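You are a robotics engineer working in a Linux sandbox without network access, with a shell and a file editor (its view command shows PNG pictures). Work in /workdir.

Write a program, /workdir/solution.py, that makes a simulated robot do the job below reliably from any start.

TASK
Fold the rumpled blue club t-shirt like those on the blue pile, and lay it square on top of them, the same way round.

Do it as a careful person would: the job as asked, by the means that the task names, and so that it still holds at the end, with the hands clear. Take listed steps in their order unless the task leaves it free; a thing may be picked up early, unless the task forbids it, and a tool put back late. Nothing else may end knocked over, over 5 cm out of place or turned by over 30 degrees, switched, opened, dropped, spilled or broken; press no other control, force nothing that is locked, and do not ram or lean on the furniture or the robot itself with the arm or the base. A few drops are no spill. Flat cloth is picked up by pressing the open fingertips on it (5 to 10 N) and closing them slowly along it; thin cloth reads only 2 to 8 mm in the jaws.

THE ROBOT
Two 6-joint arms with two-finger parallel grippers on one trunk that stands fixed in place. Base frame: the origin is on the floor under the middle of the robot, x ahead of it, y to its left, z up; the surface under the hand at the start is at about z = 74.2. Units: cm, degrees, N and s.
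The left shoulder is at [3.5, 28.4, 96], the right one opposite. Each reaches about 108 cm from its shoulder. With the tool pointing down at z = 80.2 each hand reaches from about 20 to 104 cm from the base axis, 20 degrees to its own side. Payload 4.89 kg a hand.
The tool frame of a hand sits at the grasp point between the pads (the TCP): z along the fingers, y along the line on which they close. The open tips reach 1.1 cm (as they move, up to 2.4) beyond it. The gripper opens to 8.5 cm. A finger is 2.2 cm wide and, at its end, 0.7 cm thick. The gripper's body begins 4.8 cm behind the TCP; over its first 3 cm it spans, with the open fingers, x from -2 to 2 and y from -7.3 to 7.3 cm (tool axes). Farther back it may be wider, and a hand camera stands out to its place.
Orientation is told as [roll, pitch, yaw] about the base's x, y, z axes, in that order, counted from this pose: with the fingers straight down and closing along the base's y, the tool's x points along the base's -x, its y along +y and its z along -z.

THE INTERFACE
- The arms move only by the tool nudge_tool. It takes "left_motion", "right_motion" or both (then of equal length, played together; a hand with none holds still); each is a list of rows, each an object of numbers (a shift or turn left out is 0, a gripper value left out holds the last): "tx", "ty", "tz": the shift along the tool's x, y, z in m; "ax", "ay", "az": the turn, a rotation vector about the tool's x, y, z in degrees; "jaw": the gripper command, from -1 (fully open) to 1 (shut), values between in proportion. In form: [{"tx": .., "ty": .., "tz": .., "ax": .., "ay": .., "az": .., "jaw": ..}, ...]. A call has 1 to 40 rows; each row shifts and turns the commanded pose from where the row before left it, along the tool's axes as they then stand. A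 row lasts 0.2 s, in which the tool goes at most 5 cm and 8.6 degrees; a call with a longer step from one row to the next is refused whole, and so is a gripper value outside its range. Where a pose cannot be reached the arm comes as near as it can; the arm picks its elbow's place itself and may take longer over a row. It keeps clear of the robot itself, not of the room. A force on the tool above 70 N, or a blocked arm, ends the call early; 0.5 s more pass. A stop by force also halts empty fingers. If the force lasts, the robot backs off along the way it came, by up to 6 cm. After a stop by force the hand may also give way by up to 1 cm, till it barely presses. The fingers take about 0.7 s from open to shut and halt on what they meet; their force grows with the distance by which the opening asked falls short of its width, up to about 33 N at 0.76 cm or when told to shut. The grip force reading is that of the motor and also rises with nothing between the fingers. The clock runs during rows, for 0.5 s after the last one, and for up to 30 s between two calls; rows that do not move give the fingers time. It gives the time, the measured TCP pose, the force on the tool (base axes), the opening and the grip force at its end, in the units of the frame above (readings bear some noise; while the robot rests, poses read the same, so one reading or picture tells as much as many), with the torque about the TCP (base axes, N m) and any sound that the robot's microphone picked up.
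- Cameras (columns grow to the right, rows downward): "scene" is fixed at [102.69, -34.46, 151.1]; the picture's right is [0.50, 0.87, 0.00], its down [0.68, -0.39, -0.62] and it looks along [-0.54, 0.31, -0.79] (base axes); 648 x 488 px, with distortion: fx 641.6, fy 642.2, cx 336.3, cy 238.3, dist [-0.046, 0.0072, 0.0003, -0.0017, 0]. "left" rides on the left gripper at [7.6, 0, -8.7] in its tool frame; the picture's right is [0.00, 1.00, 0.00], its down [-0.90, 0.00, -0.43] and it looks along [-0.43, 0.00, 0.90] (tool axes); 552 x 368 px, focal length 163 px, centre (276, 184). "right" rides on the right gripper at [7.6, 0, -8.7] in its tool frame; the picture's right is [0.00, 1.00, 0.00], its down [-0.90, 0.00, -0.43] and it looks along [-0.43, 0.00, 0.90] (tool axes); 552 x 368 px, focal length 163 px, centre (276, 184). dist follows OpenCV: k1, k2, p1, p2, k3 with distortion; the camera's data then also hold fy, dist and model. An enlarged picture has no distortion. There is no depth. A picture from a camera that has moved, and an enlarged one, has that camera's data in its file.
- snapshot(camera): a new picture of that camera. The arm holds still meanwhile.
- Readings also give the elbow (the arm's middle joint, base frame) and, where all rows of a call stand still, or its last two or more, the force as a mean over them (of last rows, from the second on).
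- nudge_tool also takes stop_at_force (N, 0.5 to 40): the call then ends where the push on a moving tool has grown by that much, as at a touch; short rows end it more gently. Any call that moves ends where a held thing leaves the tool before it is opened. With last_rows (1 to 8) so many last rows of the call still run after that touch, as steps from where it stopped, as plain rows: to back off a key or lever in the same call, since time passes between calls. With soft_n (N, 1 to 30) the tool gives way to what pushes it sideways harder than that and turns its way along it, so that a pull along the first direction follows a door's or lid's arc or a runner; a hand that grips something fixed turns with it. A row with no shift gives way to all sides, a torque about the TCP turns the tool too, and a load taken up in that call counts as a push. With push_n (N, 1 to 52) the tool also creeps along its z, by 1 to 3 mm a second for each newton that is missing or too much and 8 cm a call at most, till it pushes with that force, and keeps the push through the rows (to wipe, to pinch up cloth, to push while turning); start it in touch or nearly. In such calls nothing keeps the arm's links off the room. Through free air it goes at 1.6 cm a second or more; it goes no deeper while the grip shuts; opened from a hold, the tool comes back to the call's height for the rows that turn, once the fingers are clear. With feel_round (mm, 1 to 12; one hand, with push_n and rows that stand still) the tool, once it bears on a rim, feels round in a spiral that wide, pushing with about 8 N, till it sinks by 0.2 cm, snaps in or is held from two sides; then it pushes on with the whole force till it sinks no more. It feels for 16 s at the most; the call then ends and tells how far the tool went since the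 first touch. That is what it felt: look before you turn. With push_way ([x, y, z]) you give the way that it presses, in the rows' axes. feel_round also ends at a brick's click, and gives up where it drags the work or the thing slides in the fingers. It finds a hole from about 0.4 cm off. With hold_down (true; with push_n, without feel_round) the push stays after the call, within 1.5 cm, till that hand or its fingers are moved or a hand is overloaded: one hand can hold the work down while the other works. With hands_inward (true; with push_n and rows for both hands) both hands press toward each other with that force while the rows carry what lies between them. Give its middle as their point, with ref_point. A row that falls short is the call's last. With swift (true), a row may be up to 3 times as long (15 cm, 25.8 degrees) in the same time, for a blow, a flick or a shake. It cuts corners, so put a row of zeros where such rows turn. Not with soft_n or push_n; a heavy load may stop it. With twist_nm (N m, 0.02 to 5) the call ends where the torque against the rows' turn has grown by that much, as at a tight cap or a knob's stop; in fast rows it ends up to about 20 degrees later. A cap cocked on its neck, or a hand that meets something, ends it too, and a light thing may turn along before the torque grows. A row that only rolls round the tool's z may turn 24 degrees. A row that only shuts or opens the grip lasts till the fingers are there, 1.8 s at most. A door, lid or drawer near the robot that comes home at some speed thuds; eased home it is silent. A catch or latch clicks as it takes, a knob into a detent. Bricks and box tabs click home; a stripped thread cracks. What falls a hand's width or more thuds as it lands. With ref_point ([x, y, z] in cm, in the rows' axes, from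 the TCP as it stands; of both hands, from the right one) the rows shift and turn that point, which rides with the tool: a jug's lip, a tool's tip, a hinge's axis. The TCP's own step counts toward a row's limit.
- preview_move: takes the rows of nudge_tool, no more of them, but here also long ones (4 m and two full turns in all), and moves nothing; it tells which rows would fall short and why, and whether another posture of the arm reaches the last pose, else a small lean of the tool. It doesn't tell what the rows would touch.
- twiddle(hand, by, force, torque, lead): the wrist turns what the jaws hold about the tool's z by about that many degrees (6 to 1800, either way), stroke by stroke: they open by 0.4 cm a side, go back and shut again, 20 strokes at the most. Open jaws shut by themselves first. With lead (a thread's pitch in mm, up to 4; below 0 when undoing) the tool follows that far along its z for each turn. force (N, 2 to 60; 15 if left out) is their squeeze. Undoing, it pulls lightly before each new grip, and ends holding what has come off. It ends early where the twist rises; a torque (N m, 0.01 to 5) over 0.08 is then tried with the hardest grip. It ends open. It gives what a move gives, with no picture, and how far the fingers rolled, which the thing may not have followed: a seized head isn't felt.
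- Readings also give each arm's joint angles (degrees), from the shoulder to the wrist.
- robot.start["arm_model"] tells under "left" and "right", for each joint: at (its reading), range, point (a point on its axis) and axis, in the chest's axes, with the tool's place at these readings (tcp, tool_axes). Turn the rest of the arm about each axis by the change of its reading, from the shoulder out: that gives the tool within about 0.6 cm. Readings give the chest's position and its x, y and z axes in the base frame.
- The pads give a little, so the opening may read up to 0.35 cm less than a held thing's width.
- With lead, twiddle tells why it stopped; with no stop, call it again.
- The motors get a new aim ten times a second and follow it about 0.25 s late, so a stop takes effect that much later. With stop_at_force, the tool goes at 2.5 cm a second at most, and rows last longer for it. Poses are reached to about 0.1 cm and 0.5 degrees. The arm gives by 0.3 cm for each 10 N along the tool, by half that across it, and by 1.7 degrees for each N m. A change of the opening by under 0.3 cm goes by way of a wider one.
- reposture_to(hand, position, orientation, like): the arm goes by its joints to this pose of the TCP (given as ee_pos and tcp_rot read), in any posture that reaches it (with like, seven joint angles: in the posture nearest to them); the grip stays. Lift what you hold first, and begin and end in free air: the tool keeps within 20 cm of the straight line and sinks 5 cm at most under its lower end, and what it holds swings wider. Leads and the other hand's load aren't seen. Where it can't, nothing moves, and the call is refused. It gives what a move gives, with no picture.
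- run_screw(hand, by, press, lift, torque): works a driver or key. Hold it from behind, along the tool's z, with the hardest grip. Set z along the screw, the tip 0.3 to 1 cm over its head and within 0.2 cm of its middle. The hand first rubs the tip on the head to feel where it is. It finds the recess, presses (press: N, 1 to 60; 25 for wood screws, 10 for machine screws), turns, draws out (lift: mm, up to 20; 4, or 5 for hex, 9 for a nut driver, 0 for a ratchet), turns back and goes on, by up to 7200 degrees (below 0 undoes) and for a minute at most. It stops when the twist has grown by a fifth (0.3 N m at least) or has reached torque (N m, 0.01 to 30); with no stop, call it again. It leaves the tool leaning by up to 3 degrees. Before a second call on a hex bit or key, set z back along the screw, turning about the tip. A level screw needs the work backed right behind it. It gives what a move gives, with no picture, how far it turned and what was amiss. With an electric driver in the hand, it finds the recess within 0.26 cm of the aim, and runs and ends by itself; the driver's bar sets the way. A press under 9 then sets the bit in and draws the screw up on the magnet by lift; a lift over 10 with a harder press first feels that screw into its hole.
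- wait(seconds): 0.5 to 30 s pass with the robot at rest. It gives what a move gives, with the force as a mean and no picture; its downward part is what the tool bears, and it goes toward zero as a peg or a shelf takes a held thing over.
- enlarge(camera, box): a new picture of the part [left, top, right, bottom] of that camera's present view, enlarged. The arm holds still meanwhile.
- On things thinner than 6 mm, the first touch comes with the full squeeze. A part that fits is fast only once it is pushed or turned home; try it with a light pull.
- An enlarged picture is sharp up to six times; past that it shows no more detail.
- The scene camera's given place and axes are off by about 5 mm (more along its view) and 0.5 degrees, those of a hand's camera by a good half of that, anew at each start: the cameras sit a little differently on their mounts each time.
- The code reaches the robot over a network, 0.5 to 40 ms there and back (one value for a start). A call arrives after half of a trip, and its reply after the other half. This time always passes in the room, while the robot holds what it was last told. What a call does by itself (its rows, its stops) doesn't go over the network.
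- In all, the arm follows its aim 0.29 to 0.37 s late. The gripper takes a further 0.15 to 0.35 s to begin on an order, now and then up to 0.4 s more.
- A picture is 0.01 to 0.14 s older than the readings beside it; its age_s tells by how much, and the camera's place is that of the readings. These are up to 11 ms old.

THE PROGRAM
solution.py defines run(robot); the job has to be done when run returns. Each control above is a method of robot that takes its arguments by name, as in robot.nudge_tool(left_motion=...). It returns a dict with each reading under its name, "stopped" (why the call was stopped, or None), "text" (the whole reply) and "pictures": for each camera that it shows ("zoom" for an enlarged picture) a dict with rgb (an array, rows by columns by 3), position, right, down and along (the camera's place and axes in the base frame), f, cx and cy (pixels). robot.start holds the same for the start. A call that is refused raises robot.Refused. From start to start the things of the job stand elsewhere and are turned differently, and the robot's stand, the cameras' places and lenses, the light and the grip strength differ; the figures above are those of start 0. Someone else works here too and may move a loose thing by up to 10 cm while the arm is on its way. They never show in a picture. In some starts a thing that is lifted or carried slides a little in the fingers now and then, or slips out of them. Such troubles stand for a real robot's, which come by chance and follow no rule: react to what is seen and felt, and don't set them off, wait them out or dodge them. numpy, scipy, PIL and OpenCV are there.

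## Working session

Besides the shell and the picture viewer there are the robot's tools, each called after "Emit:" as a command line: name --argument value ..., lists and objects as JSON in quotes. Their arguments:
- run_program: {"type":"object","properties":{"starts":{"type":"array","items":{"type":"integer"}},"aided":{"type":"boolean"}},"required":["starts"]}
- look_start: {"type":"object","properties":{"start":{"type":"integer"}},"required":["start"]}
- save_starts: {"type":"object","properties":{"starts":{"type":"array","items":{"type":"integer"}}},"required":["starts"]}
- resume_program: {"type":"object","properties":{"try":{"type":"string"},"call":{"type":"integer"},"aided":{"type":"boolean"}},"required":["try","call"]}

Start 0 reads:
time_s: 0.0
left_ee_pos: [68.61, 17.09, 100.06]
left_tcp_rot: [0.0, 0.0, 0.0]
left_wrist_force: [-0.7, 0.1, 0.0]
left_wrist_torque: [-0.02, -0.02, 0.01]
left_grip_width: 8.5
left_grasp_force: 0.1
left_joint angles: [10.2, 25.3, 0.0, 79.7, 105.0, 90.0, 10.3]
left_elbow: [23.57, 38.09, 134.35]
right_ee_pos: [58.53, -34.71, 104.9]
right_tcp_rot: [0.0, 0.0, 0.0]
right_wrist_force: [0.6, 0.0, 1.0]
right_wrist_torque: [0.0, -0.01, 0.04]
right_grip_width: 8.5
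right_grasp_force: 0.1
right_joint angles: [-6.7, 4.3, 0.0, 99.4, 103.7, 90.0, -6.8]
right_elbow: [9.5, -41.61, 138.42]
chest position: [-0.01, -0.01, 96.0]
chest axes: [[1.0, 0.0004, 0.0], [-0.0004, 1.0, 0.0], [0.0, 0.0, 1.0]]
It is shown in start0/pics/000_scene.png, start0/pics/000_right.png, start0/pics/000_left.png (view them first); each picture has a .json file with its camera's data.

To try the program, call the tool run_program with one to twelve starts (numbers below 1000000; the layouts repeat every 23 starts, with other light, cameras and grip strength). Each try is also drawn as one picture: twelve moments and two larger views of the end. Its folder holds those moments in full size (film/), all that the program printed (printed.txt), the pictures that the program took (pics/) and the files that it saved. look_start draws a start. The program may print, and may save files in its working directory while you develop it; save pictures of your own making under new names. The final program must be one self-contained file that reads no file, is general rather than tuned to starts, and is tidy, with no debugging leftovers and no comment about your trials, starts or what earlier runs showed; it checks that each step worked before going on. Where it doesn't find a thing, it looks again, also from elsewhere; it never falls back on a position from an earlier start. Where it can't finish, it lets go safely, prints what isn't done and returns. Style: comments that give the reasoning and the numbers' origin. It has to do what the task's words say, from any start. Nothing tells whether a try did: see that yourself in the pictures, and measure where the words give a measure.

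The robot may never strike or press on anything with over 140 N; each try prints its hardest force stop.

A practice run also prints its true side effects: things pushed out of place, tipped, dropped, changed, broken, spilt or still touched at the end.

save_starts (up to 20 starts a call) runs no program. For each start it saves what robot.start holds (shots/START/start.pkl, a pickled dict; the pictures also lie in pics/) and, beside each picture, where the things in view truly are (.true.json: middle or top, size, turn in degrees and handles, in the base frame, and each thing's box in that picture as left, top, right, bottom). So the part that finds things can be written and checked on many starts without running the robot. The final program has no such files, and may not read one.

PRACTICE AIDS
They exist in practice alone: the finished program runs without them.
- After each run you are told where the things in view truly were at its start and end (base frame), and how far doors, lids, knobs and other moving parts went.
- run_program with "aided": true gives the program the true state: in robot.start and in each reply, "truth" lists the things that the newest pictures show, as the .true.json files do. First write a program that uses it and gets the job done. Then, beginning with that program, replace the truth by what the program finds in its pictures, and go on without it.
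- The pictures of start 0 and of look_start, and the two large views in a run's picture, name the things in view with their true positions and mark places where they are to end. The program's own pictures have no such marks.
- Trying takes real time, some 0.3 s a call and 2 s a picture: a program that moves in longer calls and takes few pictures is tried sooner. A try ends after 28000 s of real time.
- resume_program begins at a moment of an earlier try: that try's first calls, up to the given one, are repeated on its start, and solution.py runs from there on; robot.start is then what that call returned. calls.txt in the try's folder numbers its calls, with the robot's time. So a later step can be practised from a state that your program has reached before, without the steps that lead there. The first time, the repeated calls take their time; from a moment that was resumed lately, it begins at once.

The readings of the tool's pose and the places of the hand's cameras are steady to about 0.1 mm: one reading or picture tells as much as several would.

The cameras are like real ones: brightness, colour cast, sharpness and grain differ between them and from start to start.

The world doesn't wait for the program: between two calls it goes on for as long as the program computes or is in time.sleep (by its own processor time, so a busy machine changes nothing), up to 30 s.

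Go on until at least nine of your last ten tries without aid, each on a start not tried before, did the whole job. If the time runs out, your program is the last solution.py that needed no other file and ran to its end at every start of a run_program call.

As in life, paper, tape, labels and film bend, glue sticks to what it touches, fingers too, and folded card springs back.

```bash
cd /workdir; ls -laR . | head -50; nproc; free -g; python3 -c "import numpy, scipy, cv2, PIL; print(numpy.__version__, scipy.__version__, cv2.__version__, PIL.__version__)"; python3 --version; cat start0/pics/*.json
```

```text
.:
total 16
drwxr-xr-x  4 agent agent 4096 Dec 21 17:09 .
drwxr-xr-x 22 root  root  4096 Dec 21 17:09 ..
drwxr-xr-x  2 agent agent 4096 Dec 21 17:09 pics
drwxr-xr-x  3 agent agent 4096 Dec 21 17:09 start0

./pics:
total 8
drwxr-xr-x 2 agent agent 4096 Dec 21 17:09 .
drwxr-xr-x 4 agent agent 4096 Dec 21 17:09 ..

./start0:
total 12
drwxr-xr-x 3 agent agent 4096 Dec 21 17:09 .
drwxr-xr-x 4 agent agent 4096 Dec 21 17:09 ..
drwxr-xr-x 2 agent agent 4096 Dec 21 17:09 pics

./start0/pics:
total 940
drwxr-xr-x 2 agent agent   4096 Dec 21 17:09 .
drwxr-xr-x 3 agent agent   4096 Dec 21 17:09 ..
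-rw-r--r-- 1 agent agent    192 Jan  1  1970 000_left.json
-rw-r--r-- 1 agent agent 247650 Jan  1  1970 000_left.png
-rw-r--r-- 1 agent agent    191 Jan  1  1970 000_right.json
-rw-r--r-- 1 agent agent 256660 Jan  1  1970 000_right.png
-rw-r--r-- 1 agent agent    273 Jan  1  1970 000_scene.json
-rw-r--r-- 1 agent agent 434086 Jan  1  1970 000_scene.png
2
               total        used        free      shared  buff/cache   available
Mem:               3           0           3           0           0           3
Swap:              0           0           0
2.3.5 1.16.1 4.12.0 12.3.0
Python 3.13.15
{"position": [61.02, 17.02, 108.67], "right": [-0.0025, 1.0, 0.0008], "down": [0.9024, 0.002, 0.4308], "along": [0.4308, 0.0019, -0.9024], "f": 162.8, "cx": 276.0, "cy": 184.0, "age_s": 0.033}{"position": [50.9, -34.69, 113.5], "right": [-0.0023, 1.0, 0.001], "down": [0.9025, 0.0017, 0.4308], "along": [0.4308, 0.0019, -0.9025], "f": 162.8, "cx": 276.0, "cy": 184.0, "age_s": 0.053}{"position": [102.69, -34.46, 151.1], "right": [0.4989, 0.8667, 0.0], "down": [0.6805, -0.3917, -0.6192], "along": [-0.5367, 0.3089, -0.7852], "f": 641.6, "cx": 336.3, "cy": 238.3, "fy": 642.2, "dist": [-0.046, 0.0072, 0.0003, -0.0017, 0], "model": "radial", "age_s": 0.04}
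```

View /workdir/start0/pics/000_scene.png

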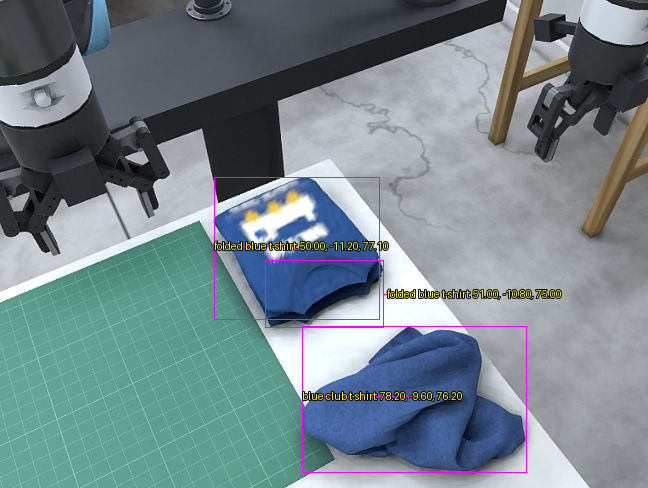

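View /workdir/start0/pics/000_left.png

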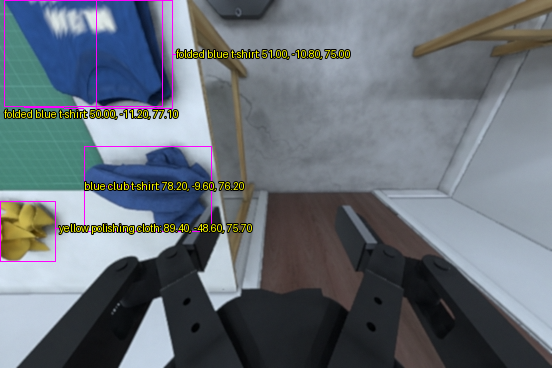

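View /workdir/start0/pics/000_right.png

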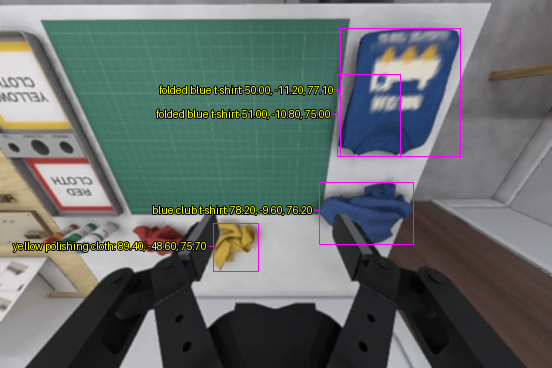

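Emit:
save_starts --starts '[0,1,2,3,4,5,6,7,8,9,10,11,12,13,14,15,16,17,18,19]'

```text
shots/0: start.pkl, pics/000_scene.true.json, pics/000_right.true.json, pics/000_left.true.json
shots/1: start.pkl, pics/000_scene.true.json, pics/000_right.true.json, pics/000_left.true.json
shots/2: start.pkl, pics/000_scene.true.json, pics/000_right.true.json, pics/000_left.true.json
shots/3: start.pkl, pics/000_scene.true.json, pics/000_right.true.json, pics/000_left.true.json
shots/4: start.pkl, pics/000_scene.true.json, pics/000_right.true.json, pics/000_left.true.json
shots/5: start.pkl, pics/000_scene.true.json, pics/000_right.true.json, pics/000_left.true.json
shots/6: start.pkl, pics/000_scene.true.json, pics/000_right.true.json, pics/000_left.true.json
shots/7: start.pkl, pics/000_scene.true.json, pics/000_right.true.json, pics/000_left.true.json
shots/8: start.pkl, pics/000_scene.true.json, pics/000_right.true.json, pics/000_left.true.json
shots/9: start.pkl, pics/000_scene.true.json, pics/000_right.true.json, pics/000_left.true.json
shots/10: start.pkl, pics/000_scene.true.json, pics/000_right.true.json, pics/000_left.true.json
shots/11: start.pkl, pics/000_scene.true.json, pics/000_right.true.json, pics/000_left.true.json
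shots/12: start.pkl, pics/000_scene.true.json, pics/000_right.true.json, pics/000_left.true.json
shots/13: start.pkl, pics/000_scene.true.json, pics/000_right.true.json, pics/000_left.true.json
shots/14: start.pkl, pics/000_scene.true.json, pics/000_right.true.json, pics/000_left.true.json
shots/15: start.pkl, pics/000_scene.true.json, pics/000_right.true.json, pics/000_left.true.json
shots/16: start.pkl, pics/000_scene.true.json, pics/000_right.true.json, pics/000_left.true.json
shots/17: start.pkl, pics/000_scene.true.json, pics/000_right.true.json, pics/000_left.true.json
shots/18: start.pkl, pics/000_scene.true.json, pics/000_right.true.json, pics/000_left.true.json
shots/19: start.pkl, pics/000_scene.true.json, pics/000_right.true.json, pics/000_left.true.json
```

Emit:
look_start --start 1

```text
time_s: 0.0
left_ee_pos: [46.44, 40.89, 103.61]
left_tcp_rot: [0.0, 0.0, 0.0]
left_wrist_force: [-0.1, 0.2, -0.6]
left_wrist_torque: [-0.02, -0.02, 0.03]
left_grip_width: 8.52
left_grasp_force: 0.1
left_joint angles: [-17.8, -13.4, 0.0, 117.5, 104.1, 90.0, -17.8]
left_elbow: [-3.29, 38.26, 137.39]
right_ee_pos: [55.71, -6.14, 107.17]
right_tcp_rot: [0.1, 0.0, 0.0]
right_wrist_force: [-0.3, 0.2, 0.0]
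right_wrist_torque: [0.02, 0.01, -0.03]
right_grip_width: 8.51
right_grasp_force: 0.0
right_joint angles: [23.2, 15.1, 0.0, 83.2, 98.3, 89.9, 23.2]
right_elbow: [15.61, -37.11, 137.04]
chest position: [0.01, -0.02, 95.98]
chest axes: [[1.0, 0.0, 0.0], [0.0, 1.0, 0.0], [0.0, 0.0, 1.0]]
pictures: runs/002_start1/pics/000_scene.png, runs/002_start1/pics/000_right.png, runs/002_start1/pics/000_left.png
```

Emit:
save_starts --starts '[20,21,22,23,24]'

```text
shots/20: start.pkl, pics/000_scene.true.json, pics/000_right.true.json, pics/000_left.true.json
shots/21: start.pkl, pics/000_scene.true.json, pics/000_right.true.json, pics/000_left.true.json
shots/22: start.pkl, pics/000_scene.true.json, pics/000_right.true.json, pics/000_left.true.json
shots/23: start.pkl, pics/000_scene.true.json, pics/000_right.true.json, pics/000_left.true.json
shots/24: start.pkl, pics/000_scene.true.json, pics/000_right.true.json, pics/000_left.true.json
```

```bash
cd /workdir; ls shots/0 shots/0/pics; for f in shots/0/pics/*.true.json; do echo $f; cat $f; echo; done; python3 -c "
import pickle
d=pickle.load(open('shots/0/start.pkl','rb'))
for k,v in d.items():
    if k=='pictures':
        for c,p in v.items(): print(c,{a:(b if a!='rgb' else b.shape) for a,b in p.items()})
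    else: print(k,v)
"
```

```text
shots/0:
pics
start.pkl

shots/0/pics:
000_left.json
000_left.png
000_left.true.json
000_right.json
000_right.png
000_right.true.json
000_scene.json
000_scene.png
000_scene.true.json
shots/0/pics/000_left.true.json
{"time_s": 0.0, "things": [{"name": "blue club t-shirt", "centre": [78.2, -9.6, 76.2], "corners": [[68.8, -4.8, 74.6], [76.6, -23.2, 77.3], [89.7, -2.9, 74.7], [75.7, 2.2, 76.4]], "top_z": 80.3, "box": [84, 146, 211, 231]}, {"name": "folded blue t-shirt", "centre": [50.0, -11.2, 77.1], "size": [18.9, 22.9, 2.1], "yaw": -89.0, "tilt": 0, "foot_top_z": [76.1, 78.2], "box": [4, 0, 162, 106]}, {"name": "folded blue t-shirt", "centre": [51.0, -10.8, 75.0], "size": [18.9, 22.9, 2.1], "yaw": -91.0, "tilt": 0, "foot_top_z": [73.8, 76.2], "box": [96, 0, 172, 108]}, {"name": "yellow polishing cloth", "centre": [89.4, -48.6, 75.7], "corners": [[82.2, -51.7, 75.5], [99.2, -55.3, 75.6], [99.3, -49.2, 74.1], [84.1, -41.1, 75.9]], "top_z": 79.9, "box": [0, 201, 55, 261]}]}
shots/0/pics/000_right.true.json
{"time_s": 0.0, "things": [{"name": "blue club t-shirt", "centre": [78.2, -9.6, 76.2], "corners": [[68.8, -4.8, 74.6], [76.6, -23.2, 77.3], [89.7, -2.9, 74.7], [75.7, 2.2, 76.4]], "top_z": 80.3, "box": [319, 182, 413, 244]}, {"name": "folded blue t-shirt", "centre": [50.0, -11.2, 77.1], "size": [18.9, 22.9, 2.1], "yaw": -89.0, "tilt": 0, "foot_top_z": [76.1, 78.2], "box": [340, 28, 460, 156]}, {"name": "folded blue t-shirt", "centre": [51.0, -10.8, 75.0], "size": [18.9, 22.9, 2.1], "yaw": -91.0, "tilt": 0, "foot_top_z": [73.8, 76.2], "box": [337, 74, 400, 156]}, {"name": "yellow polishing cloth", "centre": [89.4, -48.6, 75.7], "corners": [[82.2, -51.7, 75.5], [99.2, -55.3, 75.6], [99.3, -49.2, 74.1], [84.1, -41.1, 75.9]], "top_z": 79.9, "box":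 [213, 223, 258, 271]}]}
shots/0/pics/000_scene.true.json
{"time_s": 0.0, "things": [{"name": "blue club t-shirt", "centre": [78.2, -9.6, 76.2], "corners": [[68.8, -4.8, 74.6], [76.6, -23.2, 77.3], [89.7, -2.9, 74.7], [75.7, 2.2, 76.4]], "top_z": 80.3, "box": [302, 326, 526, 472]}, {"name": "folded blue t-shirt", "centre": [50.0, -11.2, 77.1], "size": [18.9, 22.9, 2.1], "yaw": -89.0, "tilt": 0, "foot_top_z": [76.1, 78.2], "box": [214, 177, 379, 319]}, {"name": "folded blue t-shirt", "centre": [51.0, -10.8, 75.0], "size": [18.9, 22.9, 2.1], "yaw": -91.0, "tilt": 0, "foot_top_z": [73.8, 76.2], "box": [265, 260, 383, 327]}, {"name": "yellow polishing cloth", "centre": [89.4, -48.6, 75.7], "corners": [[82.2, -51.7, 75.5], [99.2, -55.3, 75.6], [99.3, -49.2, 74.1], [84.1, -41.1, 75.9]], "top_z": 79.9}]}
stopped None
text time_s: 0.0
left_ee_pos: [68.61, 17.09, 100.06]
left_tcp_rot: [0.0, 0.0, 0.0]
left_wrist_force: [-0.7, 0.1, 0.0]
left_wrist_torque: [-0.02, -0.02, 0.01]
left_grip_width: 8.5
left_grasp_force: 0.1
left_joint angles: [10.2, 25.3, 0.0, 79.7, 105.0, 90.0, 10.3]
left_elbow: [23.57, 38.09, 134.35]
right_ee_pos: [58.53, -34.71, 104.9]
right_tcp_rot: [0.0, 0.0, 0.0]
right_wrist_force: [0.6, 0.0, 1.0]
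right_wrist_torque: [0.0, -0.01, 0.04]
right_grip_width: 8.5
right_grasp_force: 0.1
right_joint angles: [-6.7, 4.3, 0.0, 99.4, 103.7, 90.0, -6.8]
right_elbow: [9.5, -41.61, 138.42]
chest position: [-0.01, -0.01, 96.0]
chest axes: [[1.0, 0.0004, 0.0], [-0.0004, 1.0, 0.0], [0.0, 0.0, 1.0]]
time_s 0.0
left_ee_pos [68.61, 17.09, 100.06]
left_tcp_rot [0.0, 0.0, 0.0]
left_wrist_force [-0.7, 0.1, 0.0]
left_wrist_torque [-0.02, -0.02, 0.01]
left_grip_width 8.5
left_grasp_force 0.1
left_joint angles [10.2, 25.3, 0.0, 79.7, 105.0, 90.0, 10.3]
left_elbow [23.57, 38.09, 134.35]
right_ee_pos [58.53, -34.71, 104.9]
right_tcp_rot [0.0, 0.0, 0.0]
right_wrist_force [0.6, 0.0, 1.0]
right_wrist_torque [0.0, -0.01, 0.04]
right_grip_width 8.5
right_grasp_force 0.1
right_joint angles [-6.7, 4.3, 0.0, 99.4, 103.7, 90.0, -6.8]
right_elbow [9.5, -41.61, 138.42]
chest position [-0.01, -0.01, 96.0]
chest axes [[1.0, 0.0004, 0.0], [-0.0004, 1.0, 0.0], [0.0, 0.0, 1.0]]
scene {'position': array([102.69, -34.46, 151.1 ]), 'right': array([0.4989, 0.8667, 0.    ]), 'down': array([ 0.6805, -0.3917, -0.6192]), 'along': array([-0.5367,  0.3089, -0.7852]), 'f': 641.6, 'cx': 336.3, 'cy': 238.3, 'fy': 642.2, 'dist': array([-0.046 ,  0.0072,  0.0003, -0.0017,  0.    ]), 'model': 'radial', 'age_s': 0.04, 'rgb': (488, 648, 3)}
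right {'position': array([ 50.9 , -34.69, 113.5 ]), 'right': array([-0.0023,  1.    ,  0.001 ]), 'down': array([0.9025, 0.0017, 0.4308]), 'along': array([ 0.4308,  0.0019, -0.9025]), 'f': 162.8, 'cx': 276.0, 'cy': 184.0, 'age_s': 0.053, 'rgb': (368, 552, 3)}
left {'position': array([ 61.02,  17.02, 108.67]), 'right': array([-2.5e-03,  1.0e+00,  8.0e-04]), 'down': array([0.9024, 0.002 , 0.4308]), 'along': array([ 0.4308,  0.0019, -0.9024]), 'f': 162.8, 'cx': 276.0, 'cy': 184.0, 'age_s': 0.033, 'rgb': (368, 552, 3)}
arm_model {'left': {'at': [10.25, 25.34, 0.0, 79.66, 105.01, 89.99, 10.27], 'range': [[-170.0, 170.0], [-95.0, 112.0], [0.0, 0.0], [2.0, 164.0], [-66.0, 273.0], [-170.0, 170.0], [-175.0, 175.0]], 'point': [[6.0, 42.0, 0.0], [3.55, 28.42, 0.0], [3.55, 28.42, 0.0], [23.77, 38.08, 38.41], [61.03, 31.34, 28.26], [58.78, 18.84, 28.26], [68.62, 17.06, 18.26]], 'axis': [[0.0, 0.0, -1.0], [0.1779, 0.984, 0.0], [0.0, 0.0, 0.0], [0.1779, 0.984, 0.0], [-0.1779, -0.984, 0.0], [0.984, -0.1779, 0.0001], [-0.0001, 0.0003, 1.0]], 'slides': [False, False, False, False, False, False, False], 'tcp': [68.62, 17.06, 4.06], 'tool_axes': [[-1.0, -0.0003, -0.0001], [-0.0003, 1.0, -0.0003], [0.0001, -0.0003, -1.0]]}, 'right': {'at': [-6.75, 4.33, 0.0, 99.37, 103.7, 90.01, -6.76], 'range': [[-170.0, 170.0], [-95.0, 112.0], [0.0, 0.0], [2.0, 164.0], [-66.0, 273.0], [-170.0, 170.0], [-175.0, 175.0]], 'point': [[6.0, -42.0, 0.0], [7.62, -28.3, 0.0], [7.62, -28.3, 0.0], [9.27, -41.68, 42.38], [47.09, -46.16, 33.1], [48.58, -33.54, 33.1], [58.51, -34.72, 23.1]], 'axis': [[0.0, 0.0, 1.0], [0.1175, 0.9931, 0.0], [0.0, 0.0, 0.0], [0.1175, 0.9931, 0.0], [-0.1175, -0.9931, 0.0], [-0.9931, 0.1175, -0.0001], [0.0001, -0.0001, -1.0]], 'slides': [False, False, False, False, False, False, False], 'tcp':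 [58.51, -34.72, 8.89], 'tool_axes': [[-1.0, -0.0003, -0.0001], [-0.0003, 1.0, -0.0001], [0.0001, -0.0001, -1.0]]}}
```

```bash
cd /workdir; mkdir -p dev; cat > dev/sheet.py <<'E'
import pickle, json, numpy as np, cv2
from PIL import Image
for g in range(5):
    rows=[]
    for s in range(g*5,g*5+5):
        d=pickle.load(open(f'shots/{s}/start.pkl','rb'))
        ims=[]
        for c in ['scene','right','left']:
            im=d['pictures'][c]['rgb']
            im=cv2.resize(im,(int(im.shape[1]*368/im.shape[0]),368),interpolation=cv2.INTER_AREA)
            ims.append(im)
        r=np.hstack(ims).copy()
        cv2.putText(r,str(s),(5,25),0,1,(255,0,0),2)
        rows.append(r)
    w=max(r.shape[1] for r in rows)
    rows=[np.pad(r,((0,0),(0,w-r.shape[1]),(0,0))) for r in rows]
    Image.fromarray(np.vstack(rows)).save(f'dev/sheet{g}.png')
for s in range(25):
    d=pickle.load(open(f'shots/{s}/start.pkl','rb'))
    T={}
    for c in ['scene','right','left']:
        for t in json.load(open(f'shots/{s}/pics/000_{c}.true.json'))['things']:
            T[(t['name'],tuple(t['centre']))]=t
    print(s,'L',d['left_ee_pos'],'R',d['right_ee_pos'],'cam',d['pictures']['scene']['position'],d['pictures']['scene']['along'],d['pictures']['scene']['f'],d['pictures']['right']['f'], d['chest position'])
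    for k,t in T.items():
        print('    ',t['name'],t['centre'],t.get('size',''),t.get('yaw',''),t.get('foot_top_z',t.get('top_z')))
E
python3 dev/sheet.py
```

```text
0 L [68.61, 17.09, 100.06] R [58.53, -34.71, 104.9] cam [102.69 -34.46 151.1 ] [-0.5367  0.3089 -0.7852] 641.6 162.8 [-0.01, -0.01, 96.0]
     blue club t-shirt [78.2, -9.6, 76.2]   80.3
     folded blue t-shirt [50.0, -11.2, 77.1] [18.9, 22.9, 2.1] -89.0 [76.1, 78.2]
     folded blue t-shirt [51.0, -10.8, 75.0] [18.9, 22.9, 2.1] -91.0 [73.8, 76.2]
     yellow polishing cloth [89.4, -48.6, 75.7]   79.9
1 L [46.44, 40.89, 103.61] R [55.71, -6.14, 107.17] cam [127.18  -3.77 166.12] [-0.6773  0.1713 -0.7155] 641.6 162.8 [0.01, -0.02, 95.98]
     blue club t-shirt [70.5, 15.1, 76.2]   80.3
     folded blue t-shirt [50.4, -0.9, 77.1] [18.9, 22.9, 2.1] -44.0 [76.1, 78.2]
     folded blue t-shirt [50.8, 0.1, 75.0] [18.9, 22.9, 2.1] -46.0 [73.8, 76.2]
2 L [58.96, 9.12, 104.25] R [43.18, -40.85, 105.54] cam [100.85  27.2  147.56] [-0.5062 -0.5686 -0.6484] 641.6 162.8 [-0.0, -0.02, 96.01]
     blue club t-shirt [82.6, -22.2, 76.2]   80.3
     folded blue t-shirt [55.0, -26.2, 77.1] [18.9, 22.9, 2.1] -89.0 [76.1, 78.2]
     folded blue t-shirt [56.0, -25.8, 75.0] [18.9, 22.9, 2.1] -91.0 [73.8, 76.2]
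3 L [46.46, 42.18, 106.06] R [55.96, -2.49, 103.57] cam [ 88.8   49.06 155.1 ] [-0.4385 -0.3134 -0.8423] 641.6 162.8 [0.01, 0.0, 96.01]
     blue club t-shirt [79.1, 20.0, 76.2]   80.3
     folded blue t-shirt [53.9, 2.6, 77.1] [18.9, 22.9, 2.1] -44.0 [76.1, 78.2]
     folded blue t-shirt [54.3, 3.6, 75.0] [18.9, 22.9, 2.1] -46.0 [73.8, 76.2]
4 L [56.06, 0.12, 104.24] R [38.69, -45.27, 109.77] cam [ 81.99  18.13 156.85] [-0.3111 -0.6085 -0.73  ] 641.6 162.8 [-0.01, -0.0, 96.0]
     blue club t-shirt [77.9, -35.0, 76.2]   80.3
     folded blue t-shirt [50.0, -31.2, 77.1] [18.9, 22.9, 2.1] -89.0 [76.1, 78.2]
     folded blue t-shirt [51.0, -30.8, 75.0] [18.9, 22.9, 2.1] -91.0 [73.8, 76.2]
5 L [54.43, 41.46, 105.74] R [56.02, -0.94, 105.29] cam [110.93  -6.46 131.93] [-0.7428  0.3245 -0.5855] 641.6 162.8 [-0.01, 0.0, 96.0]
     blue club t-shirt [77.8, 27.5, 76.2]   80.3
     folded blue t-shirt [57.5, 6.2, 77.1] [18.9, 22.9, 2.1] -44.0 [76.1, 78.2]
     folded blue t-shirt [57.9, 7.2, 75.0] [18.9, 22.9, 2.1] -46.0 [73.8, 76.2]
6 L [64.46, 5.18, 100.51] R [54.01, -44.04, 110.02] cam [107.8   14.05 149.24] [-0.6153 -0.4144 -0.6706] 641.6 162.8 [-0.01, 0.01, 96.0]
     blue club t-shirt [81.2, -30.9, 76.2]   80.3
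     folded blue t-shirt [50.0, -26.3, 77.1] [18.9, 22.9, 2.1] -89.0 [76.1, 78.2]
     folded blue t-shirt [51.0, -25.9, 75.0] [18.9, 22.9, 2.1] -91.0 [73.8, 76.2]
7 L [53.85, 15.6, 106.03] R [62.62, -24.11, 99.41] cam [ 97.29 -14.82 145.24] [-0.6249  0.1524 -0.7657] 640.4 162.8 [-0.0, -0.02, 96.02]
     blue club t-shirt [67.7, -8.4, 76.3]   80.4
     yellow polishing cloth [79.4, -38.7, 75.7]   79.9
     folded blue t-shirt [40.0, -1.3, 77.1] [18.9, 22.9, 2.1] -89.0 [76.1, 78.2]
     folded blue t-shirt [41.0, -0.9, 75.0] [18.9, 22.9, 2.1] -91.0 [73.8, 76.2]
     red polishing cloth [77.8, -58.0, 76.1]   79.8
8 L [63.6, 42.41, 109.06] R [55.62, -7.0, 108.75] cam [ 88.39 -21.41 149.6 ] [-0.454   0.5342 -0.7131] 641.6 162.8 [0.02, 0.01, 95.99]
     blue club t-shirt [72.8, 24.7, 76.2]   80.3
     folded blue t-shirt [53.9, 2.6, 77.1] [18.9, 22.9, 2.1] -44.0 [76.1, 78.2]
     folded blue t-shirt [54.3, 3.6, 75.0] [18.9, 22.9, 2.1] -46.0 [73.8, 76.2]
     door lever [82.1, 76.6, 102.1]   None
9 L [60.74, 52.92, 105.72] R [59.48, -10.07, 103.25] cam [114.43  -7.46 142.3 ] [-0.6789  0.3119 -0.6647] 611.5 162.8 [0.01, 0.01, 96.01]
     blue club t-shirt [83.9, 27.3, 76.2]   80.3
     folded blue t-shirt [61.0, 9.7, 77.1] [18.9, 22.9, 2.1] -44.0 [76.1, 78.2]
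     folded blue t-shirt [61.4, 10.7, 75.0] [18.9, 22.9, 2.1] -46.0 [73.8, 76.2]
     door lever [89.1, 83.7, 102.1]   None
10 L [62.44, 24.58, 104.84] R [59.8, -18.47, 109.87] cam [ 90.73 -25.83 151.5 ] [-0.4342  0.3705 -0.8211] 641.6 162.8 [-0.0, 0.0, 95.97]
     blue club t-shirt [74.1, -2.8, 76.2]   80.3
     folded blue t-shirt [45.0, 3.7, 77.1] [18.9, 22.9, 2.1] -89.0 [76.1, 78.2]
     folded blue t-shirt [46.0, 4.1, 75.0] [18.9, 22.9, 2.1] -91.0 [73.8, 76.2]
     yellow polishing cloth [84.4, -33.7, 75.7]   79.9
11 L [71.36, 27.5, 100.13] R [53.69, -16.07, 108.52] cam [ 97.73  43.38 142.07] [-0.5235 -0.5647 -0.638 ] 641.6 162.8 [0.0, -0.01, 96.01]
     blue club t-shirt [75.2, -1.1, 76.2]   80.3
     folded blue t-shirt [45.0, 3.7, 77.1] [18.9, 22.9, 2.1] -89.0 [76.1, 78.2]
     folded blue t-shirt [46.0, 4.1, 75.0] [18.9, 22.9, 2.1] -91.0 [73.8, 76.2]
12 L [63.78, 44.26, 102.95] R [55.83, -5.03, 109.07] cam [ 97.96  -3.92 152.57] [-0.5103  0.2729 -0.8156] 641.6 162.8 [0.02, -0.02, 95.99]
     blue club t-shirt [73.8, 13.6, 76.3]   80.3
     door lever [78.5, 73.1, 102.1]   None
     folded blue t-shirt [50.4, -0.9, 77.1] [18.9, 22.9, 2.1] -44.0 [76.1, 78.2]
     folded blue t-shirt [50.8, 0.1, 75.0] [18.9, 22.9, 2.1] -46.0 [73.8, 76.2]
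13 L [50.13, 38.47, 104.94] R [55.13, -10.1, 107.31] cam [ 90.68  62.13 144.01] [-0.4757 -0.5944 -0.6484] 641.6 162.8 [0.0, -0.01, 96.01]
     blue club t-shirt [76.8, 14.0, 76.2]   80.3
     folded blue t-shirt [50.0, 18.8, 77.1] [18.9, 22.9, 2.1] -89.0 [76.1, 78.2]
     folded blue t-shirt [51.0, 19.2, 75.0] [18.9, 22.9, 2.1] -91.0 [73.8, 76.2]
14 L [49.4, 43.0, 103.15] R [47.46, 0.34, 110.21] cam [109.47   1.49 135.87] [-0.742   0.2203 -0.6332] 641.6 162.8 [0.0, 0.01, 95.99]
     blue club t-shirt [75.4, 31.8, 76.2]   80.3
     folded blue t-shirt [53.9, 9.7, 77.1] [18.9, 22.9, 2.1] -44.0 [76.1, 78.2]
     folded blue t-shirt [54.3, 10.7, 75.0] [18.9, 22.9, 2.1] -46.0 [73.8, 76.2]
15 L [52.16, 46.36, 102.55] R [55.78, -5.47, 99.74] cam [115.31  11.42 146.21] [-0.6421  0.0823 -0.7622] 610.3 162.8 [-0.01, -0.0, 95.99]
     blue club t-shirt [87.1, 27.1, 76.2]   80.3
     folded blue t-shirt [61.0, 9.7, 77.1] [18.9, 22.9, 2.1] -44.0 [76.1, 78.2]
     folded blue t-shirt [61.4, 10.7, 75.0] [18.9, 22.9, 2.1] -46.0 [73.8, 76.2]
16 L [63.94, 32.15, 106.27] R [60.97, -34.83, 107.97] cam [ 32.35 -45.31 158.26] [ 0.3054  0.6537 -0.6923] 641.6 162.8 [-0.01, -0.01, 96.01]
     blue club t-shirt [70.5, 1.5, 76.2]   80.3
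     yellow polishing cloth [79.4, -38.6, 75.7]   79.9
     red polishing cloth [77.8, -57.9, 76.1]   79.8
17 L [45.75, 45.71, 100.56] R [56.02, -0.89, 108.29] cam [114.77  29.74 145.16] [-0.6559 -0.0947 -0.7489] 579.4 162.8 [0.01, 0.02, 96.0]
     blue club t-shirt [84.1, 31.4, 76.2]   80.3
     folded blue t-shirt [61.0, 9.7, 77.1] [18.9, 22.9, 2.1] -44.0 [76.1, 78.2]
     folded blue t-shirt [61.4, 10.7, 75.0] [18.9, 22.9, 2.1] -46.0 [73.8, 76.2]
18 L [55.57, 21.16, 100.12] R [65.46, -35.15, 108.83] cam [ 89.49  48.09 137.45] [-0.4365 -0.7101 -0.5525] 641.6 162.8 [-0.01, 0.0, 95.99]
     blue club t-shirt [70.8, -5.1, 76.2]   80.3
     folded blue t-shirt [40.0, -1.3, 77.1] [18.9, 22.9, 2.1] -89.0 [76.1, 78.2]
     yellow polishing cloth [79.4, -38.6, 75.7]   79.9
     folded blue t-shirt [41.0, -0.8, 75.0] [18.9, 22.9, 2.1] -91.0 [73.8, 76.2]
     red polishing cloth [77.8, -57.9, 76.1]   79.8
19 L [41.22, 46.6, 103.95] R [56.04, -1.37, 103.42] cam [112.53  28.31 141.78] [-0.7196 -0.0792 -0.6898] 641.6 162.8 [-0.01, 0.01, 95.99]
     blue club t-shirt [72.8, 36.7, 76.2]   80.3
     folded blue t-shirt [50.4, 13.2, 77.1] [18.9, 22.9, 2.1] -44.0 [76.1, 78.2]
     folded blue t-shirt [50.8, 14.2, 75.0] [18.9, 22.9, 2.1] -46.0 [73.8, 76.2]
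20 L [63.85, 42.02, 104.66] R [55.85, -4.84, 109.12] cam [ 86.35 -27.89 143.38] [-0.4153  0.6327 -0.6536] 641.6 162.8 [-0.01, -0.02, 96.02]
     blue club t-shirt [73.7, 24.3, 76.2]   80.3
     folded blue t-shirt [53.9, 2.6, 77.1] [18.9, 22.9, 2.1] -44.0 [76.1, 78.2]
     folded blue t-shirt [54.3, 3.6, 75.0] [18.9, 22.9, 2.1] -46.0 [73.8, 76.2]
     door lever [82.1, 76.6, 102.1]   None
21 L [62.02, 47.54, 100.38] R [55.87, -4.15, 101.27] cam [ 99.81 -22.49 132.82] [-0.5802  0.56   -0.5914] 641.6 162.8 [0.01, -0.01, 96.0]
     blue club t-shirt [78.5, 24.8, 76.2]   80.3
     folded blue t-shirt [57.5, 6.2, 77.1] [18.9, 22.9, 2.1] -44.0 [76.1, 78.2]
     folded blue t-shirt [57.9, 7.2, 75.0] [18.9, 22.9, 2.1] -46.0 [73.8, 76.2]
     door lever [85.6, 80.1, 102.1]   None
22 L [47.42, 0.79, 110.32] R [46.96, -52.27, 103.63] cam [ 72.57 -87.29 143.2 ] [-0.2061  0.7698 -0.6041] 597.3 162.8 [-0.01, 0.01, 96.0]
     blue club t-shirt [78.6, -36.7, 76.2]   80.3
     folded blue t-shirt [50.0, -31.2, 77.1] [18.9, 22.9, 2.1] -89.0 [76.1, 78.2]
     folded blue t-shirt [51.0, -30.8, 75.0] [18.9, 22.9, 2.1] -91.0 [73.8, 76.2]
23 L [55.25, 9.34, 106.59] R [63.19, -36.56, 108.3] cam [ 84.37 -52.29 151.85] [-0.3344  0.5824 -0.7409] 641.6 162.8 [0.01, -0.02, 95.99]
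     blue club t-shirt [78.2, -9.6, 76.2]   80.3
     folded blue t-shirt [50.0, -11.2, 77.1] [18.9, 22.9, 2.1] -89.0 [76.1, 78.2]
     folded blue t-shirt [51.0, -10.8, 75.0] [18.9, 22.9, 2.1] -91.0 [73.8, 76.2]
     yellow polishing cloth [89.4, -48.6, 75.7]   79.9
24 L [62.9, 49.71, 106.02] R [55.77, -5.77, 99.73] cam [103.4   15.02 154.3 ] [-0.5835  0.1023 -0.8057] 605.7 162.8 [0.0, 0.02, 96.0]
     blue club t-shirt [70.5, 15.1, 76.2]   80.3
     folded blue t-shirt [50.4, -0.9, 77.1] [18.9, 22.9, 2.1] -44.0 [76.1, 78.2]
     folded blue t-shirt [50.8, 0.1, 75.0] [18.9, 22.9, 2.1] -46.0 [73.8, 76.2]
     door lever [78.5, 73.1, 102.1]   None
     door [58.1, 93.5, 99.9]   None
```

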